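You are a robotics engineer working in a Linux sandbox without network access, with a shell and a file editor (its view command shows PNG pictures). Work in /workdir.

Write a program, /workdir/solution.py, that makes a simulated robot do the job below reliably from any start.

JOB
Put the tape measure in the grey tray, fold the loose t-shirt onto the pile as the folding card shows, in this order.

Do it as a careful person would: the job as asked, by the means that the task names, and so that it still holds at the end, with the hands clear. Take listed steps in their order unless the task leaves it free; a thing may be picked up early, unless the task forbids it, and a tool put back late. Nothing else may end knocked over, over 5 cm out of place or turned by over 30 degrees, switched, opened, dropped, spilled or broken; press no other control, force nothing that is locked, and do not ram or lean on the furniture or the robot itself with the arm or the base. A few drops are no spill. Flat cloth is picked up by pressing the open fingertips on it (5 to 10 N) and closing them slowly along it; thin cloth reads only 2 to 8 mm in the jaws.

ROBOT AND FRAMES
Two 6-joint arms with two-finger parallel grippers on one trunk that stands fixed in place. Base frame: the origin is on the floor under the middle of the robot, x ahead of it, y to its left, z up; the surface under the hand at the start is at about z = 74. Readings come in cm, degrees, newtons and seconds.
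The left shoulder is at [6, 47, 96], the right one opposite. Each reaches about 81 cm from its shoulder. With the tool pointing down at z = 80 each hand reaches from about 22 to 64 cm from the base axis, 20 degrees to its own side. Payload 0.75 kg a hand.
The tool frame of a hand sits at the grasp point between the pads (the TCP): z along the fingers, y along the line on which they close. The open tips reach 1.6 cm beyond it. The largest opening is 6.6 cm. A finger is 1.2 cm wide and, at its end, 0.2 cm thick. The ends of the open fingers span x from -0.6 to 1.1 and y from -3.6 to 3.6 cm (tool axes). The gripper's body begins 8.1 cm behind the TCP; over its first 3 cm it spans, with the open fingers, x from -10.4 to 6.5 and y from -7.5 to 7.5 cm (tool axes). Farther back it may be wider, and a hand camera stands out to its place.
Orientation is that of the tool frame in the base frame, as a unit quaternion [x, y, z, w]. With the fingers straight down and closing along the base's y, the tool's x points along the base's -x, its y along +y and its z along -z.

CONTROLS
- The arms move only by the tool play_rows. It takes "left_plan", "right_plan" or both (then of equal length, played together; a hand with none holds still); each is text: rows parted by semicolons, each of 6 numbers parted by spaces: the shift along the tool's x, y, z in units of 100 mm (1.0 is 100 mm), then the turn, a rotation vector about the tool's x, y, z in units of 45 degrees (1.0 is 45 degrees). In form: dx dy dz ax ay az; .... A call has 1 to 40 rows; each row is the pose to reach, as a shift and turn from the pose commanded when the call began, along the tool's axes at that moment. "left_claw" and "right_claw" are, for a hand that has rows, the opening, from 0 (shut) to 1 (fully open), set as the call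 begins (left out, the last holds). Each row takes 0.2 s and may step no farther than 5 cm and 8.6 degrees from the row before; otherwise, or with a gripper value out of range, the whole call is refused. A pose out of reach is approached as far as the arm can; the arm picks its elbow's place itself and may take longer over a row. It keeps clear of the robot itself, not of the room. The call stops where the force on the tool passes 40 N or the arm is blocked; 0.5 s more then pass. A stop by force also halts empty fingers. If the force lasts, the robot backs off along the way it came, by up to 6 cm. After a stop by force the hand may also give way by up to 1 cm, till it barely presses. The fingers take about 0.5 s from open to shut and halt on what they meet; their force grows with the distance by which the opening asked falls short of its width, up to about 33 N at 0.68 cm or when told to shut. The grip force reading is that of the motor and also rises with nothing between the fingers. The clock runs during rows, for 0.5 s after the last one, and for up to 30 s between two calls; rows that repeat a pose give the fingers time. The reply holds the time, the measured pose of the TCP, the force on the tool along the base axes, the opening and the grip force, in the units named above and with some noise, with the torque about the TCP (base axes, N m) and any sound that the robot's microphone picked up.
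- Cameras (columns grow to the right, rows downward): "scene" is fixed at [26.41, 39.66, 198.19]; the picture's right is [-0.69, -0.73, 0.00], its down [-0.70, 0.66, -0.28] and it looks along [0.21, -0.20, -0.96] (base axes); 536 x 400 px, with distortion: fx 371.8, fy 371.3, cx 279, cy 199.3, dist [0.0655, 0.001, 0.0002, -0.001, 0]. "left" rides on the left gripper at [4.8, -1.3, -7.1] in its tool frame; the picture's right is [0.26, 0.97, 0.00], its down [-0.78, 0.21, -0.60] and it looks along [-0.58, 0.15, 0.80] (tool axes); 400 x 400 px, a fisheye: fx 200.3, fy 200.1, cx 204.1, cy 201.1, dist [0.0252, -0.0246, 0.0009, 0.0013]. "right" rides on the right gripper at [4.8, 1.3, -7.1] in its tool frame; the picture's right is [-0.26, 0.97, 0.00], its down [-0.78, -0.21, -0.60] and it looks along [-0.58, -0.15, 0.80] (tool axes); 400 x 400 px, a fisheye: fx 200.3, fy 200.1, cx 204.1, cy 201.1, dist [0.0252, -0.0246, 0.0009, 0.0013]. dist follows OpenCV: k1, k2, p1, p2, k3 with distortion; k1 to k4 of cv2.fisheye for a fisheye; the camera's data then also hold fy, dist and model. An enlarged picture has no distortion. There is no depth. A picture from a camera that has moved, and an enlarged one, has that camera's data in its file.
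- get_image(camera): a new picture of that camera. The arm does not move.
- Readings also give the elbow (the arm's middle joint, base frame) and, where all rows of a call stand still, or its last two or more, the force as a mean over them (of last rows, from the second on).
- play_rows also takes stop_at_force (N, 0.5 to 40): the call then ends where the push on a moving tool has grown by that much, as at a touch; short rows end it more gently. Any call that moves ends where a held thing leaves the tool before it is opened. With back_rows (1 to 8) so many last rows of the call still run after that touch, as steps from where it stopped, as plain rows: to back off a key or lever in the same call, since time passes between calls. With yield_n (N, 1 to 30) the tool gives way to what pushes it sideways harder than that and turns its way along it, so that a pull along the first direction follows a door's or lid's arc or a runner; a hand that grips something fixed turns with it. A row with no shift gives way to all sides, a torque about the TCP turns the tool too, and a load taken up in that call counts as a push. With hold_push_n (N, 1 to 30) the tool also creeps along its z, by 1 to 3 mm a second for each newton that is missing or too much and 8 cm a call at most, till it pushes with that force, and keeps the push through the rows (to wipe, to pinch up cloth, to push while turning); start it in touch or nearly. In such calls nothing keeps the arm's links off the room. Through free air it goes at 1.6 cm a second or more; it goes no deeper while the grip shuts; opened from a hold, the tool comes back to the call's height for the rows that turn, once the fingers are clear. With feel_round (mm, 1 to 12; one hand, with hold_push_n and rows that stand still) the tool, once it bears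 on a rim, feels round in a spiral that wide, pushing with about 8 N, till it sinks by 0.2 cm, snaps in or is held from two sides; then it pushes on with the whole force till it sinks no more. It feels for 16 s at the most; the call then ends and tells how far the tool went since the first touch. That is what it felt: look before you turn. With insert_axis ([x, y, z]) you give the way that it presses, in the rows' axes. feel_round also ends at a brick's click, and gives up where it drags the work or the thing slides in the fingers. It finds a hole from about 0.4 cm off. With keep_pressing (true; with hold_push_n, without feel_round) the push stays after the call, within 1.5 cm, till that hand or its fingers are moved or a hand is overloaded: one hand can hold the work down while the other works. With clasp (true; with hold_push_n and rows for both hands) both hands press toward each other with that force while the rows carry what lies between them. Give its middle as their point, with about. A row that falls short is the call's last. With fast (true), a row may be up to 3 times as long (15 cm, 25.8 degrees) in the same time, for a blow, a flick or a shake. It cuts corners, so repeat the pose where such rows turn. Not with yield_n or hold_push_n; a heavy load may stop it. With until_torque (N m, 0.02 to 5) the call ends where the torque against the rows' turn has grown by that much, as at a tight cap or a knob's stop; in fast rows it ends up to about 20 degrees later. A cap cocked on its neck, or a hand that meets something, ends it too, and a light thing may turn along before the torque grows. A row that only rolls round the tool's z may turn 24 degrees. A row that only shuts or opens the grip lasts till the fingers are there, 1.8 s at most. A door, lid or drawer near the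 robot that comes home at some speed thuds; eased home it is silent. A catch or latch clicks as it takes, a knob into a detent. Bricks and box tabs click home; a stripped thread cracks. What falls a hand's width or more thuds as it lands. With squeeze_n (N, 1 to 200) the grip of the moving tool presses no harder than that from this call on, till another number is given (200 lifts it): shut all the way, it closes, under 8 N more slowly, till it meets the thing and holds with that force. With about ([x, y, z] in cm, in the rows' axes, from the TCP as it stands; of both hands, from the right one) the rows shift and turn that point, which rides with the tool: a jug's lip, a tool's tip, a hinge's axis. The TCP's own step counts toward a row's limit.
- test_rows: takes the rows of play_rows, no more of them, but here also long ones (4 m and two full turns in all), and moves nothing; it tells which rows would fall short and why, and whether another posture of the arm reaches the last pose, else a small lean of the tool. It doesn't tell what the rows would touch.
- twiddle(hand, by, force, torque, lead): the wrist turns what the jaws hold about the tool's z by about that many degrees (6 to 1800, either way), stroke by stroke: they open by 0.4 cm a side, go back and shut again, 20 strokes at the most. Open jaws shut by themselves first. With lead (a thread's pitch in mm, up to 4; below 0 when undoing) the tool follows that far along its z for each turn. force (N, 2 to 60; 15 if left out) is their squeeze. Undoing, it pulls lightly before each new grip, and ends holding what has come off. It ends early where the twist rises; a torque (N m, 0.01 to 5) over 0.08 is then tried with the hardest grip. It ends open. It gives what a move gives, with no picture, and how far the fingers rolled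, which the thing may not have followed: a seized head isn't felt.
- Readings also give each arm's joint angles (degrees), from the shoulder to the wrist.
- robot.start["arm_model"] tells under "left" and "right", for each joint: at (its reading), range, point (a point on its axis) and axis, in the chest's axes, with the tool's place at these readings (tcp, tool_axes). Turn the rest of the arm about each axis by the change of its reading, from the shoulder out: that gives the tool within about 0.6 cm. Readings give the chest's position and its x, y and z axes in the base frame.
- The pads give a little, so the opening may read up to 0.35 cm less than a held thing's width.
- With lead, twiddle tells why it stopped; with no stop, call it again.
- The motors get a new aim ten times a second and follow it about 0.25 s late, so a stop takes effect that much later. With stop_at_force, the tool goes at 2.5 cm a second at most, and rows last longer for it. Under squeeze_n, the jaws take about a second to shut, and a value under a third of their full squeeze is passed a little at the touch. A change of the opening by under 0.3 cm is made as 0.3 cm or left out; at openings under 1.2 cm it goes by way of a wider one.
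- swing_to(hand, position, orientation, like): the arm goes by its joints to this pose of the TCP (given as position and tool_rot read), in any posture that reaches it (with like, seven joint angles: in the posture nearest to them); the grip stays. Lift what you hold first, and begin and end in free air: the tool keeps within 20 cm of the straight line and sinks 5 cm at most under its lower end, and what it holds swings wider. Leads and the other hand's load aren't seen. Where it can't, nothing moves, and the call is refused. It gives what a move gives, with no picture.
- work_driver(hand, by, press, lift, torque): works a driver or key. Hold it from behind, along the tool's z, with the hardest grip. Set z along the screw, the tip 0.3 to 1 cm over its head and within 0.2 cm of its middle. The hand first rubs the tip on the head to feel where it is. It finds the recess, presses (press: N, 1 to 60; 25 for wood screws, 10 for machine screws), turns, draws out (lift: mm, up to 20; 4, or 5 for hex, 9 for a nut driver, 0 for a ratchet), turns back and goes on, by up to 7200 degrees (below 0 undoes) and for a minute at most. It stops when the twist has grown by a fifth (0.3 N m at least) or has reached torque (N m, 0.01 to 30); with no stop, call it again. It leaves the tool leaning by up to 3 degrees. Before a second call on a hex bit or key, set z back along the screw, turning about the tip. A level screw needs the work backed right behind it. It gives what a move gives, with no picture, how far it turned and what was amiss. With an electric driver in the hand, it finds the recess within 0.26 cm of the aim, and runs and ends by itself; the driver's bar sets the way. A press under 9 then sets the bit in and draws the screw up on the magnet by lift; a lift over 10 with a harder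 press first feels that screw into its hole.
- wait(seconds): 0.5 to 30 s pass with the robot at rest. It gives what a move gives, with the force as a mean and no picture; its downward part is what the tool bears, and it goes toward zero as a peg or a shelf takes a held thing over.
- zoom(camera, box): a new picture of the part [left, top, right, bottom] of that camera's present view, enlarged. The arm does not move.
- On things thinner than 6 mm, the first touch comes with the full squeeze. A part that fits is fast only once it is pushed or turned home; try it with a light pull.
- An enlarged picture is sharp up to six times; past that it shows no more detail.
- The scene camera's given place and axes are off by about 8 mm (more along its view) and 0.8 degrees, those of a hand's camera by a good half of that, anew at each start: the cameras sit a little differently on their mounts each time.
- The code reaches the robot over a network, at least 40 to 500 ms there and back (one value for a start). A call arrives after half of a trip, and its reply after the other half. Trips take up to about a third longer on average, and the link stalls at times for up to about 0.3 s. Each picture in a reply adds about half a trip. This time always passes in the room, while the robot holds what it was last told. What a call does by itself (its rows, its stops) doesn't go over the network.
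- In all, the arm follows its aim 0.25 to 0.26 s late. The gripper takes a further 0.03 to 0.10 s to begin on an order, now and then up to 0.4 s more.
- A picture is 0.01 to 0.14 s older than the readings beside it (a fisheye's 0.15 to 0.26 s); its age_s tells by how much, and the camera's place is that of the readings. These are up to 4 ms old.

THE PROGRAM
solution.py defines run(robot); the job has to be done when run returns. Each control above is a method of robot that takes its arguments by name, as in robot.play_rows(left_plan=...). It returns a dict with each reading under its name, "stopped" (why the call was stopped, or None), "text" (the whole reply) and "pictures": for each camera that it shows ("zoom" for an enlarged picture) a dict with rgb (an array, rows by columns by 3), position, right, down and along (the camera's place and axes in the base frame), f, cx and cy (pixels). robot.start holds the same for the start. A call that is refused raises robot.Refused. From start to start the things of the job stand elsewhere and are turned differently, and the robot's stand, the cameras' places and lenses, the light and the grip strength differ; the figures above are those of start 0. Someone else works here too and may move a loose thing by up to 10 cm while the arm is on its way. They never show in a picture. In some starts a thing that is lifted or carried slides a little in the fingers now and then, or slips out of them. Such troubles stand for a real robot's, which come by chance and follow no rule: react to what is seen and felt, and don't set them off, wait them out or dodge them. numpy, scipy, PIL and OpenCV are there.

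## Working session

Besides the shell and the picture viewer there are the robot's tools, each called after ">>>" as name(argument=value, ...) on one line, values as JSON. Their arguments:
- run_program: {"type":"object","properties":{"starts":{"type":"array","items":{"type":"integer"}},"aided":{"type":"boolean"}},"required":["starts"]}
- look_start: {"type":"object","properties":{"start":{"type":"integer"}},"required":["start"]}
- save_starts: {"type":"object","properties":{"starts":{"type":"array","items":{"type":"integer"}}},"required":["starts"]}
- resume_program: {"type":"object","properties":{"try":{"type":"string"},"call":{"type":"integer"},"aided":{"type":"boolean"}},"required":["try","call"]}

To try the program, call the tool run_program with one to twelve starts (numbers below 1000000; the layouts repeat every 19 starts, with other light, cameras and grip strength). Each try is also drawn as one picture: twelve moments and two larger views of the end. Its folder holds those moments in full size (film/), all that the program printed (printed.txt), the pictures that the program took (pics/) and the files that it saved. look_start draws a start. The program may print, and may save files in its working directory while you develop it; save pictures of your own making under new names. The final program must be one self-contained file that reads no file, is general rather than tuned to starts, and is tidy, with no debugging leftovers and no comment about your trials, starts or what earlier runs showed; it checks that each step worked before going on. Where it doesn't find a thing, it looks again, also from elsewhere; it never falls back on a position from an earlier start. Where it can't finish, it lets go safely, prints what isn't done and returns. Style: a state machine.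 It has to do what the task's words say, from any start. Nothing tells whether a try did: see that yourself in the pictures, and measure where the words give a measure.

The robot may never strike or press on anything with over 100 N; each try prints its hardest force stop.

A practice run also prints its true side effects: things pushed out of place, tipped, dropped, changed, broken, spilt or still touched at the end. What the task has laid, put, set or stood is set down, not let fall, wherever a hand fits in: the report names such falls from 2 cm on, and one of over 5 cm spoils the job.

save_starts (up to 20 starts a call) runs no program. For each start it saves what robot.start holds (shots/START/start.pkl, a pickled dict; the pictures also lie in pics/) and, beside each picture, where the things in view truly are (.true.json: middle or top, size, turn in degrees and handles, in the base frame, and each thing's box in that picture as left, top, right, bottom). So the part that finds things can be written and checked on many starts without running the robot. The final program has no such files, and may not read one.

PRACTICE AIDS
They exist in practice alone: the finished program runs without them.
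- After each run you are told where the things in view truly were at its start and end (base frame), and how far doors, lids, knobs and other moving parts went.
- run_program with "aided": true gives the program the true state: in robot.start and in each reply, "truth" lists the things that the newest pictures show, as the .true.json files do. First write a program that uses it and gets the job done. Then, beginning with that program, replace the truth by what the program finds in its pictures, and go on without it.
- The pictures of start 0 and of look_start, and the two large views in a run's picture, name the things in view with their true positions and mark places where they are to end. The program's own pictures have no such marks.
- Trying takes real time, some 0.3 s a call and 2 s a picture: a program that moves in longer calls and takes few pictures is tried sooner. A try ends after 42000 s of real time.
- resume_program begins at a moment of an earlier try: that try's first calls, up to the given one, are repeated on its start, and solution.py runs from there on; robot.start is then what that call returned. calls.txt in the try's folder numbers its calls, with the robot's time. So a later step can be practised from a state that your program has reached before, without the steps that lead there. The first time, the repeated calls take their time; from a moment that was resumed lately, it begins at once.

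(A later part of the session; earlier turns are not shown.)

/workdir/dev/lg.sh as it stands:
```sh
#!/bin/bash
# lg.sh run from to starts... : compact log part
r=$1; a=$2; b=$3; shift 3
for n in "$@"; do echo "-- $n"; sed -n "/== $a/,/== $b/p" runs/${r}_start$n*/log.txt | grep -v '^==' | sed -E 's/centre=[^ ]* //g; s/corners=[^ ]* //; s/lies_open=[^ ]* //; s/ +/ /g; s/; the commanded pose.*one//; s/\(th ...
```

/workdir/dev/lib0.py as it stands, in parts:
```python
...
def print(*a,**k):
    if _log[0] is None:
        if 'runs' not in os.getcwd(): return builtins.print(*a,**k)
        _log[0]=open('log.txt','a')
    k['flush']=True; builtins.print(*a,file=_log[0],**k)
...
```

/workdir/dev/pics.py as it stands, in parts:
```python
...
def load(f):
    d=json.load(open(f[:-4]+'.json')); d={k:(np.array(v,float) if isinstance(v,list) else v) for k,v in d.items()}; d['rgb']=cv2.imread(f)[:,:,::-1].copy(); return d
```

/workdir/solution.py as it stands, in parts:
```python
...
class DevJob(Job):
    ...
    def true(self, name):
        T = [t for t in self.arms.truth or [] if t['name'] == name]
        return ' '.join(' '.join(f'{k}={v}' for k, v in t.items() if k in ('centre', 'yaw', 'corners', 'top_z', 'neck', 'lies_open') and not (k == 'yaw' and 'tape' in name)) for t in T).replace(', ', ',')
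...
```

View /tmp/m.png

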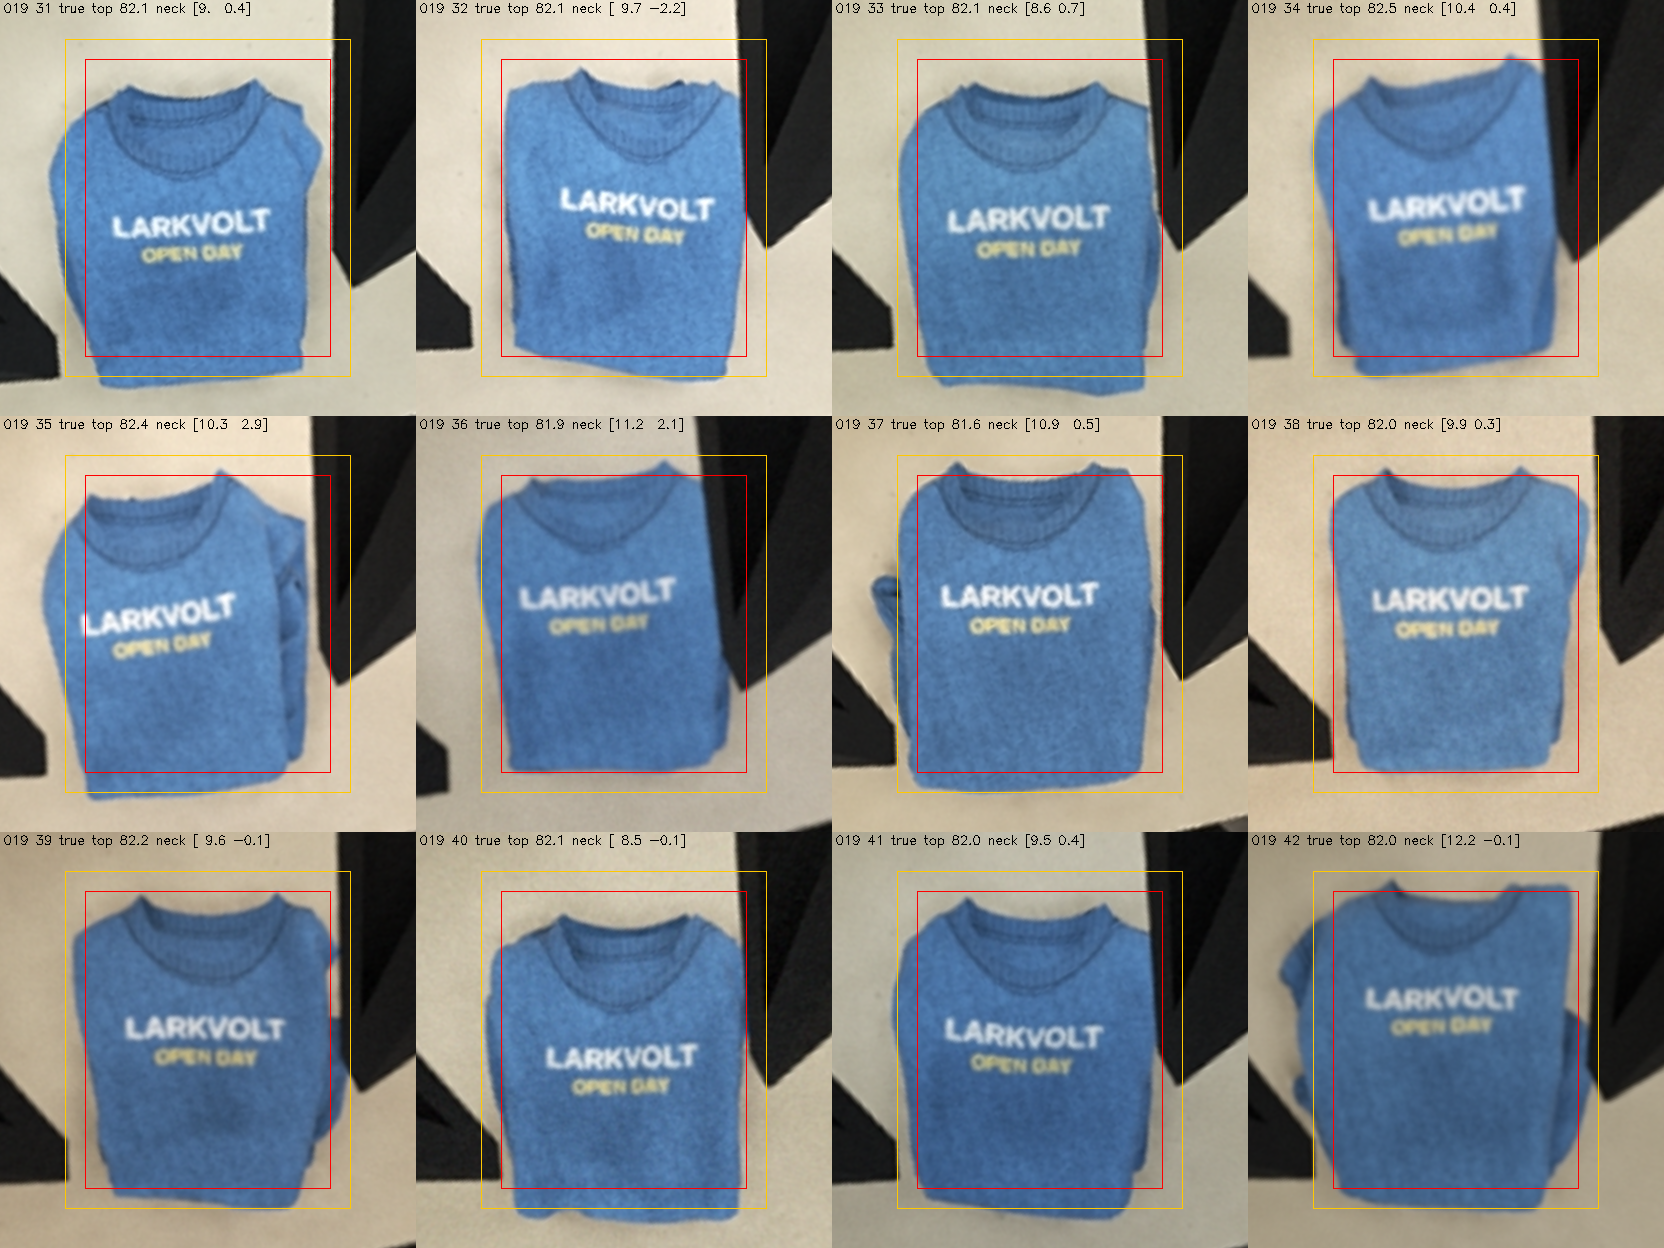

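```bash
cd /workdir; W=170 dev/lg.sh 019 fold_near_side return_pile 40 35; C=4 python3 dev/top.py 019 stack-laid 22 62 0 42 80 9
```

```text
-- 40
 seen [ 58.7 -13.4 74. ] 94.4 [6.8 8.8] 1.0 | top_z=76.1 neck=[55.3,30.2,74.2]
 #55 pressed | l [33.2 19.1 74.5] F[-5 4 8] w4.51 | r [ 43.1 -12.8 74.3] F[-7 -6 12] w4.62
 #56 closed | l [33.3 18.9 74.6] F[ 0 -1 7] w0.29 | r [ 43.3 -12.5 74.3] F[-3 -2 6] w0.26
 #56 pinched {l:[34.3 22.9] r:[ 2. 15.6]} | l [33.3 18.9 74.6] F[ 0 -1 7] w0.29 | r [ 43.3 -12.5 74.3] F[-3 -2 6] w0.26
 #57 raised | l [33.5 19.3 78.2] F[ 3 -2 -3] w0.29 | r [ 45.4 -12.5 77.8] F[ 4 3 -2] w0.26
 #58 folded | l [53.6 20.7 76.6] F[-8 2 3] w0.26 | r [ 56.4 -11.3 76.8] F[-8 -3 3] w0.24
 seen [ 56.9 -13.9 74. ] 95.4 [13.9 18.4 42.3] 0.5 | top_z=77.4 neck=[53.3,28.3,74.2]
 #67 slid | l [36.1 4.5 74.8] F[-4 8 7] w4.95 | r [54.4 -3.5 75. ] F[-9 -6 8] w4.95
 seen [64.2 -0.3 74. ] 178.7 [14.2 18.2 41.9] 0.5 | top_z=77.2 neck=[22.8,0.2,74.2]
 seen [64.2 -0.3 74. ] 178.8 [14.2 18.3 41.9] 0.6 | top_z=77.2 neck=[22.8,0.2,74.2]
 #77 scooped {l:-7.4 r:7.3} | l [61.6 3.4 75.8] F[1 1 2] w0.48 | r [61.9 -3.9 75.7] F[0 0 2] w0.48
 #80 folded | l [25.6 5.8 78. ] F[-3 -1 3] w0.46 | r [24.8 -4.9 78. ] F[-2 0 3] w0.46
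 seen [32.2 0.4 74. ] 178.7 [20.2 17.7] 1.0 | top_z=78.5 neck=[22.7,0.3,74.2]
 #89 slid | l [33.2 46.7 96.2] F[ 5 -1 0] w1.76 | r [37.3 -5.5 75. ] F[4 9 9] w6.53
 seen [33.2 -6.3 74. ] 178.8 [20.3 17.8] 0.6 | top_z=78.5 neck=[23.8,-6.4,74.2]
 pile [38.1 45.9 74. ] -3.8 [21.6 18.2] 0.4 | yaw=-93.0 yaw=-96.0 | 
 #99 slid | l [44.3 19.3 77.9] F[-5 8 9] w6.56 | r [ 26.7 -22.2 96.7] F[ 3 3 -1] w6.56
 pile [43.1 19.3 74. ] -15.5 [21.7 18.4] 0.4 | | 
 seen [33.2 -6.3 74. ] 178.7 [20.3 17.8] 0.6 | top_z=78.5 neck=[23.8,-6.4,74.2]
 #107 pressed | l [43.4 -2. 75.4] F[ 1 2 11] w4.91 | r [ 42.9 -11. 75.2] F[-5 -6 12] w4.95
 #108 closed | l [43.1 -2.4 75.5] F[-8 8 10] w0.62 | r [ 42.9 -10.7 75.2] F[ 1 -1 8] w0.77
 #108 pinched -10.2 4.7 | l [43.1 -2.4 75.5] F[-8 8 10] w0.62 | r [ 42.9 -10.7 75.2] F[ 1 -1 8] w0.77
 #109 raised | l [37.8 -1.5 80. ] F[ 7 -11 -4] w0.59 | r [ 37.7 -11. 80.6] F[ 7 7 -5] w0.68
 #111 laid | l [35.6 26.3 80.4] F[-1 0 4] w0.57 | r [33.5 17.2 80.5] F[ -3 -14 2] w0.66
-- 35
 seen [ 59.5 -13.1 74. ] 94.5 [6.1 8.5] 1.1 | top_z=76.4 neck=[56.0,29.5,74.2]
 #56 pressed | l [34.1 19.9 74.4] F[-4 2 8] w4.46 | r [ 44.4 -12.5 74.3] F[-6 -5 15] w4.62
 #57 closed | l [34.2 19.8 74.5] F[-1 1 10] w0.24 | r [ 44.5 -12.3 74.3] F[2 0 7] w0.3
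 #57 pinched {l:[34.9 22.8] r:[ 1.8 15.4]} | l [34.2 19.8 74.5] F[-1 1 10] w0.24 | r [ 44.5 -12.3 74.3] F[2 0 7] w0.3
 #58 raised | l [34.2 20. 78.1] F[ 4 -3 -3] w0.24 | r [ 46.7 -12.3 78.1] F[2 3 0] w0.27
 #59 folded | l [54. 21.6 76.8] F[-7 0 3] w0.24 | r [ 58.4 -11.1 76.4] F[-13 -6 4] w0.24
 seen [ 58.8 -13.6 74. ] 97.7 [12.5 17.7 41.7] 0.4 | top_z=77.6 neck=[53.5,27.4,74.2]
 #68 slid | l [35.9 4.3 74.8] F[-4 8 6] w5.02 | r [54.6 -3.2 74.9] F[7 6 7] w5.05
 seen [64.2 -1.1 74. ] 178.2 [12.6 17.8 41.1] 0.5 | top_z=77.5 neck=[22.1,-0.4,74.2]
 seen [64.2 -1.1 74. ] 178.2 [12.6 17.8 41. ] 0.5 | top_z=77.5 neck=[22.1,-0.4,74.2]
 #78 scooped {l:-6.7 r:6.4} | l [61.7 2.4 76. ] F[-3 2 3] w0.41 | r [61.6 -3.7 75.7] F[-3 -2 3] w0.57
 #81 folded | l [27. 4.2 78. ] F[-1 1 3] w0.38 | r [26.6 -3.1 78.1] F[2 1 2] w0.43
 seen [32.8 0.2 74. ] 178.3 [20.8 17.1] 0.6 | top_z=79.7 neck=[22.2,-0.5,74.2]
 #90 slid | l [26.7 22.6 96.3] F[ 2 -2 -1] w1.78 | r [37.4 -5.6 74.9] F[ 6 10 8] w6.59
 seen [32.8 -6.3 74. ] 180.2 [20.8 17. ] 0.7 | top_z=79.9 neck=[22.2,-7.3,74.2]
 pile [44.2 50.8 74. ] 17.1 [22.5 19. ] 0.7 | yaw=-72.0 yaw=-75.0 | 
 ! #99 play_rows stopped in row 6 (left hand): the force on the tool passed its limit at 40 N ; the commanded pose is now the mea l [45.2 51.1 77.9] F[-2 0 3] w6.59 r [ 4
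 #101 slid | l [44.8 19.2 77.9] F[-4 7 10] w6.53 | r [ 49.1 -62.5 95.2] F[-3 0 -1] w6.59
 pile [42.6 19.5 74. ] -14.6 [21.7 19. ] 0.7 | | 
 seen [32.8 -6.3 74. ] 180.3 [20.8 17. ] 0.7 | top_z=79.9 neck=[22.2,-7.3,74.2]
 #109 pressed | l [43.3 -1.4 75.8] F[-2 6 11] w5.83 | r [ 43.2 -11.1 75.5] F[-4 -4 12] w5.83
 #110 closed | l [42.9 -1.9 75.3] F[ 2 -2 10] w0.62 | r [ 43.2 -10.8 75.2] F[ 0 -1 10] w0.81
 #110 pinched -10.4 4.9 | l [42.9 -1.9 75.3] F[ 2 -2 10] w0.62 | r [ 43.2 -10.8 75.2] F[ 0 -1 10] w0.81
 #111 raised | l [37.5 -0.9 79.6] F[ 7 -10 -4] w0.59 | r [ 37.7 -11.2 80.3] F[ 6 6 -3] w0.68
 #112 over | l [ 56.1 21. 103.2] F[-13 0 -3] w0.57 | r [ 53.4 11.3 102.6] F[-10 -7 0] w0.65
 #115 laid | l [34.9 26.7 80.3] F[ 2 -2 1] w0.57 | r [32.8 16.9 79.5] F[ 4 11 1] w0.65
```

View /tmp/m.png

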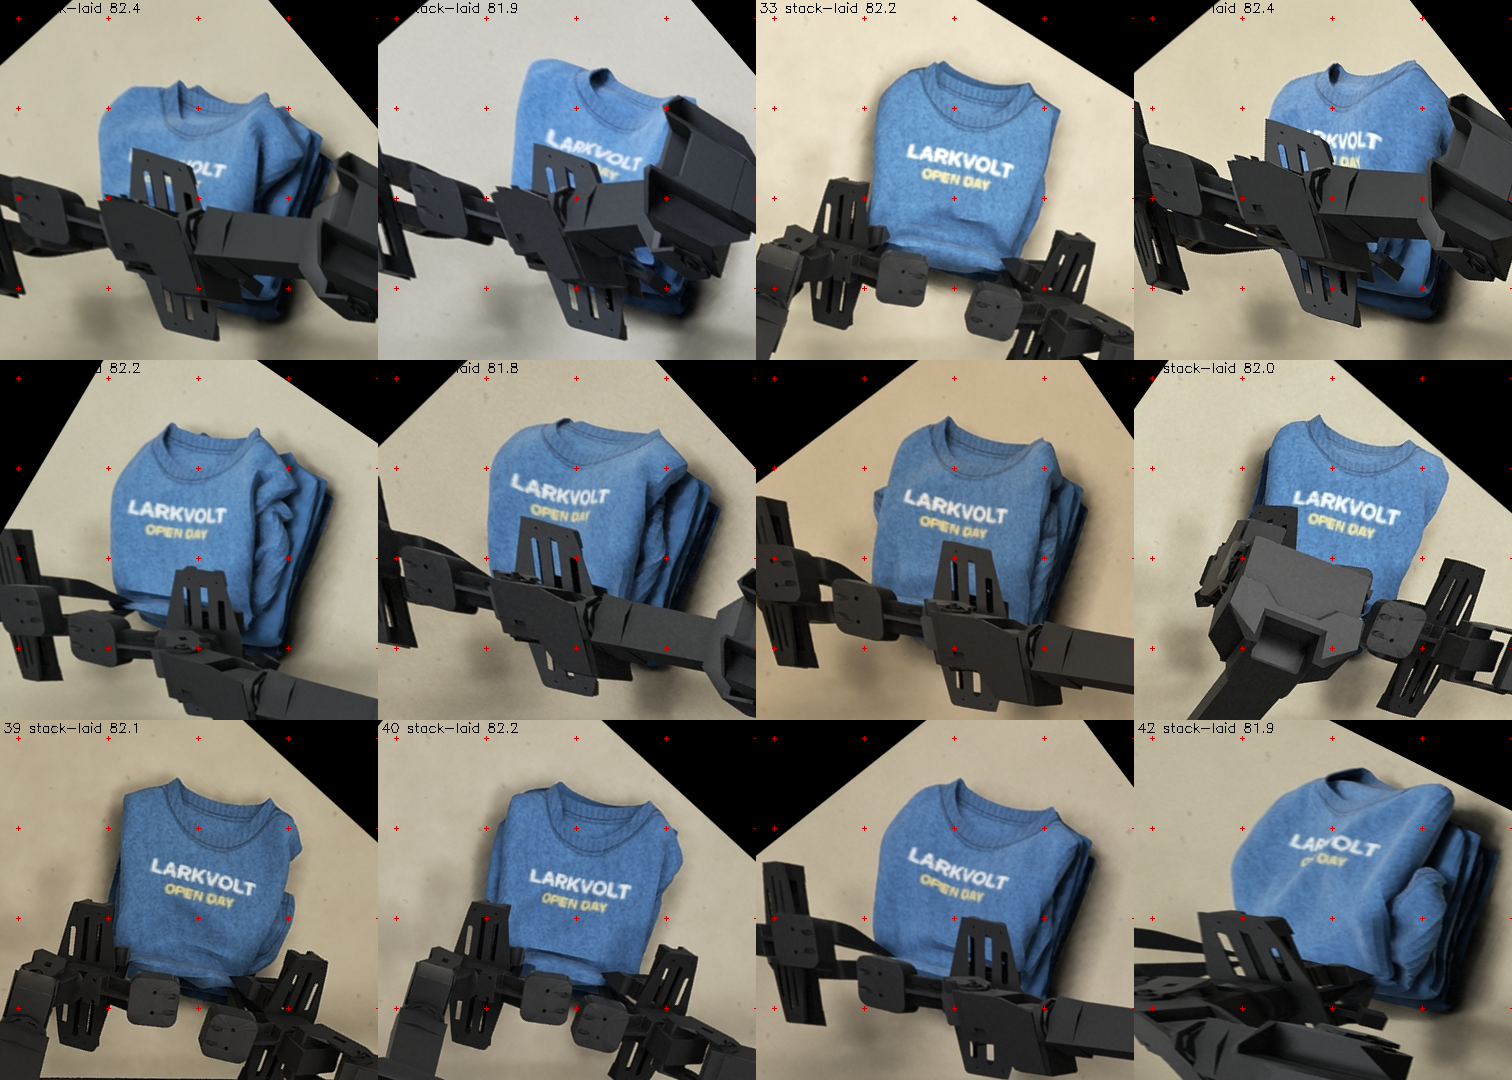

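```bash
cd /workdir; grep -l "return_pile" runs/01[1-7]_*/log.txt | tr '\n' ' '; echo; for r in 016 017; do for f in $(grep -l "return_pile" runs/${r}_*/log.txt | head -5); do echo "-- $f"; sed -n '/== return_pile/,$p' $f | sed -E 's/corners=[^ ]* //; s/lies_open=[^ ]* //; s/ +/ /g' | cut -c1-230 | head -8; done; done; grep -n "def return_pile" -A22 dev/src_016/d_job.py
```

```text
runs/012_start33/log.txt runs/012_start40/log.txt runs/012_start41/log.txt runs/016_start31/log.txt runs/016_start32/log.txt runs/016_start33/log.txt runs/016_start35/log.txt runs/016_start36/log.txt runs/016_start37/log.txt runs/016_start38/log.txt runs/016_start39/log.txt runs/016_start42/log.txt runs/017_start31/log.txt runs/017_start32/log.txt runs/017_start33/log.txt runs/017_start34/log.txt runs/017_start35/log.txt runs/017_start36/log.txt runs/017_start37/log.txt runs/017_start38/log.txt runs/017_start39/log.txt runs/017_start40/log.txt runs/017_start41/log.txt runs/017_start42/log.txt 
-- runs/016_start31/log.txt
== return_pile #169 t=239.1 real=3442
 pile [43.8 18.1 74. ] -21.3 [21.9 24.1] 1.3 | | centre=[43.2,16.2,80.3] top_z=85.2 neck=[44.1,6.7,80.0]
 #175 pushed | l [44.3 38. 74.5] F[ 7 -6 -1] w6.58 | r [ 48.8 -62.7 95.2] F[ 4 -1 -2] w3.03
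== return_pile #177 t=253.6 real=3589
 pile [44.1 48.1 74. ] -16.4 [21.6 25.6] 0.9 | centre=[47.2,47.2,77.1] yaw=-108.0 centre=[47.0,46.2,75.0] yaw=-105.0 | centre=[44.2,46.8,80.3] top_z=85.2 neck=[45.4,37.3,79.8]
 ! #180 play_rows None left hand out of reach, approached as far as the arm can: row 12 (row 12: joint 6 at its end (1 is at the shoulder); short by 0.5 cm and 2.0 degrees)
 ! #181 play_rows None left hand out of reach, approached as far as the arm can: row 1 (row 1: joint 6 at its end (1 is at the shoulder); short by 1.1 cm and 2.0 degrees)
 ! #182 play_rows None left hand out of reach, approached as far as the arm can: row 3 (row 3: joint 6 at its end (1 is at the shoulder); short by 1.0 cm and 1.0 degrees)
-- runs/016_start32/log.txt
== return_pile #137 t=210.3 real=3128
 pile [44.6 19.7 74. ] -28.4 [21.5 26. ] 2.8 | | centre=[43.8,20.2,80.5] top_z=86.1 neck=[51.2,24.4,81.3]
 #143 pushed | l [48.2 37.9 74.5] F[ 8 -3 -3] w6.6 | r [ 48.9 -62.5 95.3] F[ 6 -2 0] w3.01
== return_pile #145 t=226.7 real=3344
 pile [41.7 47.6 74. ] 1.6 [22.7 26.2] 2.9 | centre=[45.0,47.4,77.1] yaw=-86.0 centre=[45.3,47.4,75.0] yaw=-86.0 | centre=[42.1,47.6,80.5] top_z=86.0 neck=[46.4,54.9,81.3]
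end 229.2 3351
-- runs/016_start33/log.txt
== return_pile #137 t=181.3 real=2337
 pile [44. 22.1 74. ] -26.2 [21.2 21. ] 1.4 | | centre=[42.4,23.4,80.3] top_z=84.9 neck=[50.1,27.2,81.0]
 #143 pushed | l [44.3 36.8 74.6] F[ 7 -6 -1] w6.58 | r [ 26.7 -22.7 96.9] F[ 3 3 -1] w3.02
== return_pile #145 t=196.1 real=2589
 pile [42.9 48.8 74. ] -12.2 [21.4 21.5] 1.4 | | centre=[40.7,49.1,80.3] top_z=84.9 neck=[47.6,54.3,80.9]
 #151 pushed | l [51.2 49.3 74.7] F[11 0 -3] w6.58 | r [ 26.6 -22.7 96.9] F[2 2 0] w3.02
== return_pile #153 t=208.6 real=2659
 pile [37.6 49.8 74. ] -17.5 [21.2 21.7] 1.3 | centre=[39.2,47.9,77.1] yaw=-100.0 centre=[39.7,46.8,75.0] yaw=-98.0 | centre=[35.5,50.4,80.3] top_z=84.9 neck=[42.5,55.5,80.9]
-- runs/016_start35/log.txt
== return_pile #137 t=212.4 real=2940
 pile [44. 18.5 74. ] -21.2 [21.7 21.9] 1.1 | | centre=[43.0,16.9,80.1] top_z=83.8 neck=[45.1,9.0,81.4]
 #143 pushed | l [49.5 41.5 74.3] F[ 6 -2 -2] w6.59 | r [ 49.2 -62.6 95. ] F[ 4 -1 -1] w3.05
== return_pile #145 t=229.6 real=3199
 pile [43.4 50.6 74. ] 16.8 [22.9 22.5] 1.3 | centre=[46.3,49.7,77.1] yaw=-72.0 centre=[46.4,49.5,75.0] yaw=-72.0 | centre=[44.3,48.4,80.1] top_z=84.0 neck=[51.0,43.6,81.4]
end 232.2 3207
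-- runs/016_start36/log.txt
== return_pile #139 t=191.9 real=2762
 pile [42.1 20.6 74. ] -29.3 [21.1 25.5] 1.1 | | centre=[41.4,20.8,79.7] top_z=82.4 neck=[49.7,16.2,79.2]
 #145 pushed | l [44.8 39.2 74.4] F[ 8 -3 -4] w6.54 | r [ 49.3 -62.4 95.3] F[ 2 -1 -2] w3.03
== return_pile #147 t=206.5 real=2917
 pile [39.1 49.6 74. ] 4.2 [22.8 25.8] 1.8 | centre=[41.2,48.7,77.1] yaw=-83.0 centre=[41.4,48.9,75.0] yaw=-83.0 | centre=[39.2,49.3,79.7] top_z=82.4 neck=[48.7,50.1,79.1]
end 209.0 2925
-- runs/017_start31/log.txt
-- runs/017_start32/log.txt
== return_pile #187 t=284.4 real=3350
 pile [37.7 18. 74. ] 4.0 [23.5 22.1] 6.2 | | centre=[31.4,15.4,78.2] top_z=84.2 neck=[24.1,4.0,74.2]
 #193 pushed | l [41.3 37.6 74.6] F[ 3 -4 -1] w6.6 | r [ 49.5 -62.6 95.3] F[ 4 -2 -1] w2.98
== return_pile #195 t=300.8 real=3499
 pile [36.7 47.9 74. ] -13.5 [22.2 23.3] 11.2 | centre=[39.4,48.9,77.1] yaw=-88.0 centre=[39.7,47.9,75.0] yaw=-90.0 | centre=[33.7,43.4,78.2] top_z=84.2 neck=[30.4,30.6,74.2]
 ! #198 play_rows None left hand out of reach, approached as far as the arm can: row 5 (row 5: the arm would meet the robot's body; short by 1.9 cm and 2.0 degrees)
 ! #199 play_rows None left hand out of reach, approached as far as the arm can: row 1 (row 1: the arm would meet the robot's body; short by 2.5 cm and 1.0 degrees)
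 ! #200 play_rows None left hand out of reach, approached as far as the arm can: row 1 (row 1: the arm would meet the robot's body; short by 0.8 cm and 0.0 degrees)
-- runs/017_start33/log.txt
== return_pile #143 t=202.8 real=2508
 pile [37.7 20. 74. ] -15.1 [21.7 18.8] 0.6 | | centre=[36.8,20.6,79.6] top_z=82.8 neck=[44.2,16.2,79.4]
 #149 pushed | l [39.3 37.3 74.5] F[ 4 -4 -1] w6.6 | r [ 49.8 -63.6 95. ] F[ 6 -3 0] w2.98
== return_pile #151 t=217.6 real=2633
 pile [38.5 48.1 74. ] -7.2 [21.7 19.5] 0.5 | centre=[40.1,46.7,77.1] yaw=-97.0 centre=[39.9,45.9,75.0] yaw=-98.0 | centre=[37.5,48.3,79.6] top_z=82.8 neck=[45.4,44.9,79.3]
end 220.7 2641
-- runs/017_start34/log.txt
-- runs/017_start35/log.txt
== return_pile #143 t=228.7 real=2703
 pile [36.8 17.9 74. ] -8.5 [21.6 20. ] 9.4 | | centre=[33.2,13.0,78.3] top_z=82.9 neck=[28.0,1.1,74.2]
 #149 pushed | l [45.9 40.1 74.7] F[-5 -1 2] w6.56 | r [ 49.5 -62.8 95.8] F[ 6 -2 1] w3.0
== return_pile #151 t=246.0 real=2925
 pile [43.7 44.1 74. ] -13.7 [22. 26.5] 5.8 | centre=[47.7,50.3,77.1] yaw=-89.0 centre=[47.6,49.8,75.0] yaw=-91.0 | centre=[43.4,44.3,78.3] top_z=82.9 neck=[41.8,33.1,74.2]
 #157 pushed | l [53.8 42.4 75. ] F[-7 2 2] w6.56 | r [ 49.4 -62.8 96. ] F[ 3 0 -1] w3.0
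== return_pile #159 t=260.1 real=3026
 pile [45. 46.1 74. ] -1.3 [22.5 27.2] 4.0 | centre=[47.6,51.6,77.1] yaw=-83.0 centre=[47.7,51.5,75.0] yaw=-85.0 | centre=[44.3,45.0,78.2] top_z=82.9 neck=[46.6,34.3,74.2]
436:    def return_pile(self):
437-        self.see_pile(PILE_HEIGHT + 3.5)
438-        way, swing = self.pile.local(self.home.origin), wrap(self.home.heading - self.pile.heading)
439-        if np.linalg.norm(way) < 2.5 and abs(swing) < 15:
440-            return None
441-        self.push_pile(way, swing)
442-        return self.return_pile
443-
444-    def push_pile(self, way, swing):
445-        """Push the pile by the foot of one side, with open fingers, as far along way as that side allows."""
446-        arms, start = self.arms, self.pile
447-        slant = heading_of(way) - swing / 2
448-        normal = 90 * round(slant / 90)
449-        depth, breadth = np.roll(vec(PILE_LENGTH, PILE_WIDTH) / 2, round(normal / 90))
450-        slant, length = np.clip(slant - normal, -28, 28), max(np.linalg.norm(way), abs(swing) / 8)
451-        offset = -(PILE_DRAG ** 2 * np.radians(swing) / length / np.cos(np.radians(slant))
452-                   + depth * np.tan(np.radians(slant)))
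453-        spot = Frame(vec(PILE_OFFSET, 0), normal).point(-depth - 0.8, np.clip(offset, 5 - breadth, breadth - 5))
454-        way = toward(start.heading + normal + slant + swing / 2) * length
455-
456-        def pose(share, back=0.0, height=1.2):
457-            frame = Frame(start.origin + way * share, start.heading + swing * share)
458-            tip = frame.point(*spot[:2], height) - toward(frame.heading + normal) * back
```

```bash
cd /workdir; C=6 python3 dev/top.py 019 fold_near_side,swing_strip:0 28 74 -22 36 75.2 5.5 31 32 35 36 40 41; cp /tmp/m.png /tmp/m1.png
```

```text
(no output)
```

View /tmp/m1.png

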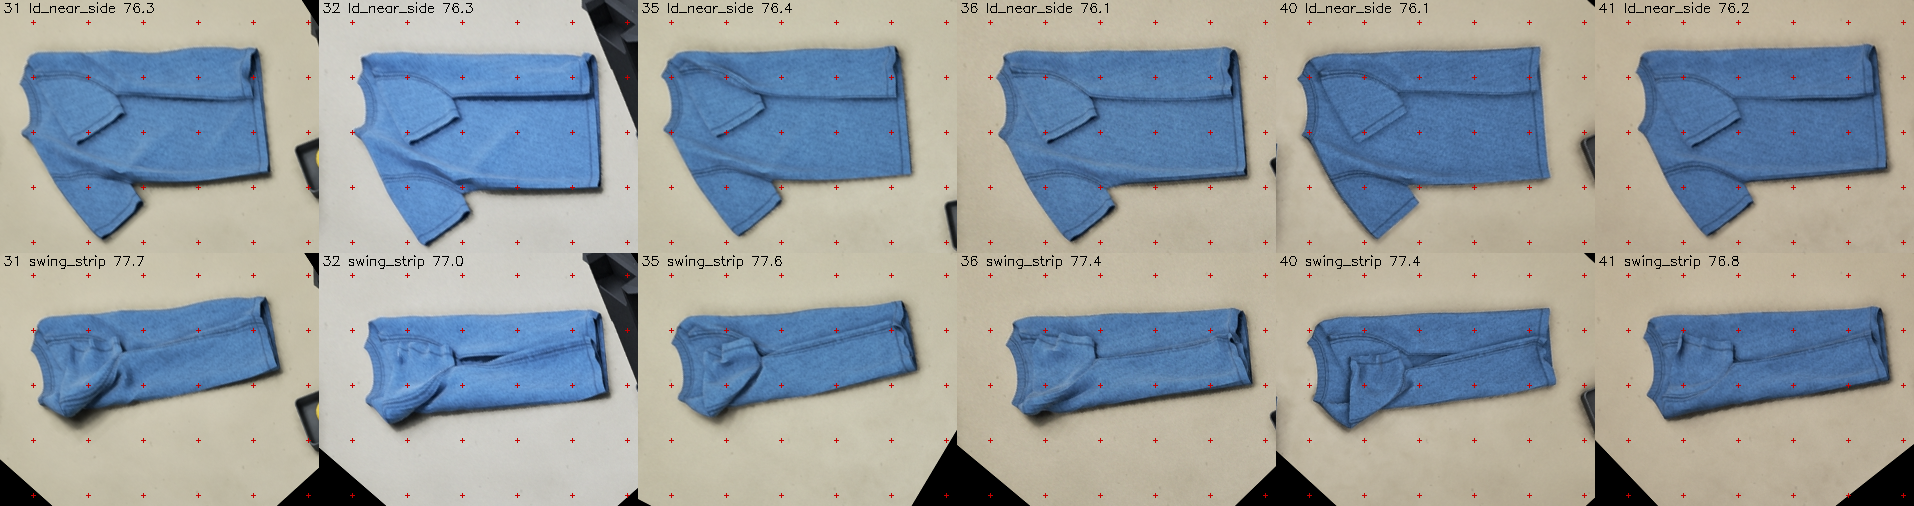

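```bash
cd /workdir; for f in runs/012_start33 runs/012_start40 runs/012_start41; do echo "-- $f"; sed -n '/== return_pile/,$p' $f/log.txt | sed -E 's/corners=[^ ]* //; s/lies_open=[^ ]* //; s/ +/ /g' | cut -c1-230 | head -14; done; grep -n "def return_pile" -A14 runs/012_start33/solution.py; python3 - <<'E'
import json,glob
print(open(glob.glob('/workdir/shots/0/pics/*scene.true.json')[0]).read()[:1800])
E
```

```text
-- runs/012_start33
== return_pile #130 t=189.9 real=3491
 pile [33.1 3.7 74. ] 273.3 [19.1 23.7] | centre=[31.2,4.1,77.1] yaw=-91.0 centre=[31.0,4.4,75.0] yaw=-93.0 | centre=[37.5,2.0,78.7] top_z=82.4 neck=[42.9,-2.8,74.2]
 #136 pressed | l [33.4 3.2 81.7] F[ 1 -1 2] w6.6 | r [ 26.8 -22.5 96.2] F[ 3 2 -1] w3.14
 #137 slid | l [37.7 47.5 78.6] F[-2 -6 14] w6.6 | r [ 26.8 -22.5 96.3] F[ 2 3 -1] w3.14
== return_pile #139 t=206.9 real=3909
 pile [39.3 38.7 74. ] 13.4 [25.5 21.1] | | centre=[45.5,37.9,78.6] top_z=82.4 neck=[53.7,32.4,74.2]
end 209.3 3927
-- runs/012_start40
== return_pile #132 t=233.8 real=4241
 pile [31.6 1.4 74. ] 254.2 [22.1 23.2] | centre=[30.2,1.8,77.1] yaw=-99.0 centre=[30.0,1.7,75.0] yaw=-102.0 | centre=[33.3,2.2,79.0] top_z=81.9 neck=[43.0,0.3,77.2]
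 #138 pressed | l [31.8 1.4 81. ] F[ 1 -2 3] w6.6 | r [ 26.7 -22.6 96.3] F[ 3 4 -1] w3.23
 #139 slid | l [38.8 44.7 79.2] F[ 0 -6 13] w6.6 | r [ 26.7 -22.6 96.3] F[ 3 3 -1] w3.23
== return_pile #141 t=253.6 real=4522
 pile [36.4 45.4 74. ] 7.4 [25. 24.9] | centre=[37.5,46.0,77.1] yaw=-167.0 centre=[38.5,46.1,75.0] yaw=-169.0 | centre=[39.2,43.5,78.9] top_z=81.8 neck=[41.0,33.8,77.5]
end 256.3 4534
-- runs/012_start41
== return_pile #143 t=266.8 real=4500
n()
 ~~~~~~~^^
 File "solution.py", line 634, in run
 state = self.enter(state)
 File "solution.py", line 1127, in enter
 return super().enter(state)
 ~~~~~~~~~~~~~^^^^^^^
 File "solution.py", line 1095, in enter
 nxt = state()
 File "solution.py", line 1055, in return_pile
 self.pile = self.see_pile(self.pile.origin, PILE_HEIGHT + 3.5)
 ~~~~~~~~~~~~~^^^^^^^^^^^^^^^^^^^^^^^^^^^^^^^^^^^^^
 File "solution.py", line 988, in see_pile
1054:    def return_pile(self):
1055-        self.pile = self.see_pile(self.pile.origin, PILE_HEIGHT + 3.5)
1056-        if np.linalg.norm(self.pile.origin - self.home.origin) < 1.5 or self.tries["return_pile"] > 1:
1057-            return None
1058-        self.slide(self.pile, self.home, {"left": (0, 0)}, PILE_HEIGHT + 4, self.PILE_PUSH, OPEN)
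1059-        self.pile = self.home
1060-        return self.return_pile
1061-
1062-
1063-# ---- development hooks
1064-import os, pickle, time, traceback
1065-np.set_printoptions(precision=1, suppress=True, linewidth=200)
1066-START = int(os.getcwd().split('start')[-1].split('_')[0])
1067-LOG = open('log.txt', 'a')
1068-def log(*a): print(*a, file=LOG, flush=True)
{"time_s": 0.0, "things": [{"name": "tape measure", "centre": [29.2, -17.6, 74.9], "size": [5.0, 5.0, 1.8], "yaw": -51.0, "tilt": 0, "foot_top_z": [74.0, 75.8], "box": [384, 178, 400, 194]}, {"name": "works tray", "top": [40.9, -30.4, 74.4], "size": [10.4, 8.4], "yaw": -58.0}, {"name": "blue t-shirt", "centre": [49.1, 9.0, 74.2], "corners": [[27.8, -9.9, 74.2], [63.2, -14.9, 74.3], [57.9, 35.3, 74.3], [24.3, 23.2, 74.2]], "top_z": 74.8, "own_corners": [[24.3, 23.2, 74.2], [27.8, -9.9, 74.2], [63.2, -14.9, 74.3], [57.9, 35.3, 74.3]], "lies_open": 1.0, "neck": [69.3, 11.2, 74.2], "box": [222, 128, 380, 276]}, {"name": "grey tray", "centre": [40.9, -30.4, 75.0], "size": [11.0, 9.0, 2.0], "yaw": -58.0, "tilt": 0, "foot_top_z": [74.0, 76.0], "box": [376, 125, 408, 158]}, {"name": "folded blue t-shirt", "centre": [41.7, 47.0, 77.1], "size": [18.9, 22.9, 2.1], "yaw": -89.0, "tilt": 0, "foot_top_z": [76.1, 78.2], "box": [186, 250, 268, 336]}, {"name": "folded blue t-shirt", "centre": [41.6, 47.4, 75.0], "size": [18.9, 22.9, 2.1], "yaw": -91.0, "tilt": 0, "foot_top_z": [73.8, 76.2], "box": [196, 299, 268, 338]}]}
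```

```bash
cd /workdir; python3 - <<'E'
import cv2,numpy as np
ims=[cv2.resize(cv2.imread(f'runs/019_start{n}/v01_calibrate.png'),(640,480)) for n in (31,40)]
cv2.imwrite('/tmp/m.png',np.hstack(ims)); print(cv2.imread('runs/019_start31/v01_calibrate.png').shape)
E
```

```text
(396, 536, 3)
```

View /tmp/m.png

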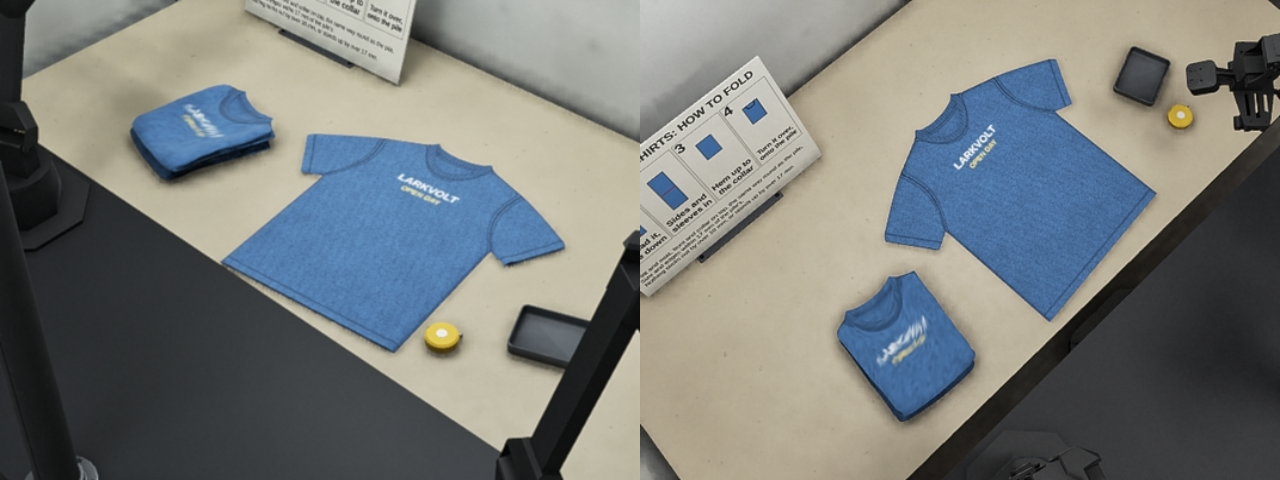

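```bash
cd /workdir; cp -r src dev/src_019; grep -h "^  !" runs/019_*/log.txt | cut -c1-150 | sed -E 's/#[0-9]+ //' | sort | uniq -c | sort -rn | head -20; grep -h "seen" runs/019_*/log.txt | sed -E 's/\|.*//' | awk '{print $NF}' | sort -n | uniq -c | tr '\n' ' '; echo; for n in 31 32 33 34 35 36 37 38 39 40 41 42; do python3 - <<E
import pickle,glob
D=pickle.load(open('runs/019_start$n/v01_calibrate.pkl','rb')); print($n,[round(x) for x in D['pic']['position']],end='; ')
E
done; cat dev/smoke.py; sed -n 1,200p dev/fake.py
```

```text
      2   ! play_rows stopped in row 1 (right hand): the force on the tool passed its limit at 40 N (the readings are from after the stop); the commanded 
      1   ! play_rows stopped in row 6 (left hand): the force on the tool passed its limit at 40 N (the readings are from after the stop); the commanded p
      1   ! play_rows stopped in row 1 (right hand): the force on the tool passed its limit at 50 N (the readings are from after the stop); the commanded
      1   ! play_rows stopped in row 1 (right hand): the force on the tool passed its limit at 47 N (the readings are from after the stop); the commanded
      1   ! play_rows stopped in row 1 (right hand): the force on the tool passed its limit at 46 N (the readings are from after the stop); the commanded
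      1   ! play_rows stopped in row 1 (right hand): the force on the tool passed its limit at 43 N (the readings are from after the stop); the commanded 
      1   ! play_rows stopped in row 1 (left hand): the force on the tool passed its limit at 42 N (the readings are from after the stop); the commanded 
      1   ! play_rows right hand out of reach, approached as far as the arm can: row 3 (row 3: joint 2 at its end (1 is at the shoulder); short by 0.0 cm 
      7 0.3      16 0.4      18 0.5      18 0.6       5 0.7       4 0.8       2 0.9      10 1.0       3 1.1       1 1.3       1 1.4       1 1.5 
31 [-58, -88, 198]; 32 [-61, -97, 195]; 33 [21, 38, 196]; 34 [-70, -91, 193]; 35 [-17, -80, 232]; 36 [-50, -91, 207]; 37 [-27, -50, 194]; 38 [-20, 77, 209]; 39 [23, 45, 192]; 40 [15, 50, 227]; 41 [-42, -67, 232]; 42 [2, -98, 159]; class S(J):
    def holding(self, *a): return True
    def see_cloth(self, height, shape, sizes):
        self.eye.step_aside(area(25, 68, -18, 32))
        if len(sizes) == 3: sizes = (*self.STRIP, 42)
        P = np.array(shape(*sizes)); pts = np.vstack([np.linspace(a, b, 30) for a, b in zip(P, np.roll(P, -1, 0))])
        return np.array(sizes, float), 0, pts
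    def see_pile(self, height=0, leave_out=()): self.eye.step_aside(around(self.pile.origin, 19)); log('  pile', self.pile.origin, self.pile.heading); return vec(21, 19)
    def calibrate(self):
        self.eye.calibrate = lambda *a: 0
        for h in HANDS: self.arms.joint_error[h] = vec(1, .3, -.3, 3, -1.5, -4) * .3; self.arms.offset[h] = vec(.5, -.5, .2)
        Job.calibrate(self); return self.take_tape
    def things(self):
        import json, glob
        return {t['name']: t for n in (0, 5, START % 19) for f in sorted(glob.glob(f'/workdir/shots/{n}/pics/*.true.json')) for t in json.load(open(f))['things']}
    def see_tape_and_tray(self):
        T = self.things(); self.arms.travel({"right": (vec(*self.SURVEYS[0][0]), pointing(0))}, opening=OPEN)
        self.tape = at(T['tape measure']['centre'] if self.tries['take_tape'] == 1 else self.tray.origin, TABLE); p = T['grey tray']; self.tray = Frame(p['centre'], p['yaw'])
        global find_tape; find_tape = lambda p: self.tape
    def has_tape(self): return True
    def see_spread_shirt(self):
        T = self.things(); self.eye.step_aside(area(22, 74, -18, 62))
        self.shirt = Frame(vec(26.04, 6.65), 6); p = T['folded blue t-shirt']; self.pile = Frame(p['centre'], p['yaw'] + 90)
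    def clearance(self, hand, tcp, tool, opening):
        """least gaps of a box model of the gripper's body"""
        r = max(5.4, opening / 2 + 4.2)
        P = np.array([(x, y, z) for x in (-2, 2) for y in (-r, 0, r) for z in (-8.1, -11)] + [(x, y, z) for x in (-10.4, 6.5) for y in (-2.3, 2.3) for z in (-8.1, -12)])
        P = tcp + tool.apply(P); out = {'table': P[:, 2].min() - TABLE}
        def box(frame, size, top):
            d = np.c_[abs(frame.local(P)) - np.array(size) / 2, P[:, 2] - top]; return np.linalg.norm(np.clip(d, 0, None), axis=1).min() if (d.max(1) > 0).all() else d.max(1).min()
        out['platform'] = box(Frame(vec(0, 0), 0), (35, 200), 84.5)
        if self.tray: out['tray'] = box(self.tray, TRAY_SIZE, 76.2)
        if self.pile and self.name not in ('fetch_pile', 'return_pile'): out['pile'] = box(self.pile, (23.5, 19), 78.2)
        return out
def make(robot):
    job = S(robot); robot.job = job; return job
"""Kinematic stand-in that runs solution.py without physics, to catch errors and joint-limit trouble."""
import sys,os,pickle,copy,importlib.util,numpy as np
sys.path.insert(0,'/workdir/dev')
import lib0
from lib0 import Rot,ik
class Fake:
    class Refused(Exception): pass
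    def __init__(s,n):
        s.start=pickle.load(open(f'/workdir/shots/{n%19}/start.pkl','rb')); s.cur=dict(s.start); s.n=0
        import json; import glob; s.cur['truth']=[t for f in sorted(glob.glob(f'/workdir/shots/{n%19}/pics/*.true.json'))[::-1]+['/workdir/shots/5/pics/000_scene.true.json','/workdir/shots/0/pics/000_scene.true.json'] for t in json.load(open(f))['things']]
    def play_rows(s,**k):
        s.n+=1; c=dict(s.cur); c["pictures"]={}; c["text"]=""; N=set()
        for h in('left','right'):
            if h+'_claw' in k: c[h+'_gripper_width']=max(0.3,k[h+'_claw']*6.6)
            if h+'_plan' not in k: continue
            rows=np.array([[float(x) for x in r.split()] for r in k[h+'_plan'].split(';')]); N.add(len(rows)); assert len(rows)<=40
            p0=np.array(c[h+'_position']); r0=Rot.from_quat(c[h+'_tool_rot']); pp,rp=p0,r0; f=3 if k.get('fast') else 1; jr=c[h+'_joint angles']; m=-1 if h=='left' else 1; qp=np.array([m*jr[0],jr[1],jr[3],m*jr[4],jr[5],m*jr[6]]); warn=set(); gaps={}
            for i,row in enumerate(rows):
                p=p0+r0.apply(row[:3]*10); r=r0*Rot.from_rotvec(row[3:]*45,degrees=True)
                assert np.linalg.norm(p-pp)<=5*f+1e-6,('step',s.n,h,np.linalg.norm(p-pp)); assert np.degrees((rp.inv()*r).magnitude())<=8.6*f+1e-6,('turn',s.n,h)
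                for u in(.25,.5,.75,1):
                    q=ik(h,pp+(p-pp)*u,rp*Rot.from_rotvec((rp.inv()*r).as_rotvec()*u))
                    if q is None: warn.add('far'); continue
                    alt=[q.copy(),q*[1,1,1,1,-1,1]+[0,0,0,180,0,180]]
                    for a in alt:
                        for j in(3,5): a[j]=qp[j]+(a[j]-qp[j]+180)%360-180
                    q=min(alt,key=lambda a:np.abs(a-qp).sum())
                    if q[1]>70: warn.add('shoulder')
                    if q[4]>126 or q[4]<-105: warn.add('pitch')
                    if abs(q[3]-qp[3])>10: warn.add('singular')
                    if abs(q[3])>168: warn.add('roll1')
                    if abs(q[5])>168: warn.add('roll2')
                    qp=q
                pp,rp=p,r
                for what,g in s.job.clearance(h,p,r,c[h+'_gripper_width']).items():
                    if g<1.5: gaps[what]=min(gaps.get(what,9),round(float(g),1))
            m=-1 if h=='left' else 1; c[h+'_joint angles']=[m*qp[0],qp[1],0,qp[2],m*qp[3],qp[4],m*qp[5]]
            if warn or gaps: sys.stderr.write(f'call {s.n} {s.job.name} {h} {warn or ""} {gaps or ""} end {pp.round(1)} q {qp.round()}\n')
            c[h+'_position']=list(pp); c[h+'_tool_rot']=list(rp.as_quat())
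        assert len(N)==1; c['clock']=round(c['clock']+0.2*N.pop()+0.7,1); s.cur=c; return c
    def get_image(s,camera): s.n+=1; return dict(s.cur,pictures={camera:s.start['pictures'][camera]})
    def zoom(s,camera,box): s.n+=1; return dict(s.cur,pictures={'zoom':s.start['pictures'][camera]})
    def swing_to(s,hand,position,orientation,like):
        s.n+=1; sys.stderr.write(f'call {s.n} swing {hand}\n'); s.cur=dict(s.cur); s.cur.update({hand+'_position':position,hand+'_tool_rot':orientation,hand+'_joint angles':like}); return s.cur
    def wait(s,seconds): s.n+=1; return s.cur
    def test_rows(s,**k): return dict(s.cur)
if __name__=='__main__':
    for n in map(int,sys.argv[1:]):
        os.makedirs(f'/tmp/fake/runs_start{n}',exist_ok=True); os.chdir(f'/tmp/fake/runs_start{n}'); lib0._log[0]=open('log.txt','w')
        sp=importlib.util.spec_from_file_location('sol','/workdir/solution.py'); m=importlib.util.module_from_spec(sp); sp.loader.exec_module(m)
        f=Fake(n); sys.stderr.write(f'--- {n}\n'); m.run(f); sys.stderr.write(f'    clock {f.cur["clock"]}\n')
```

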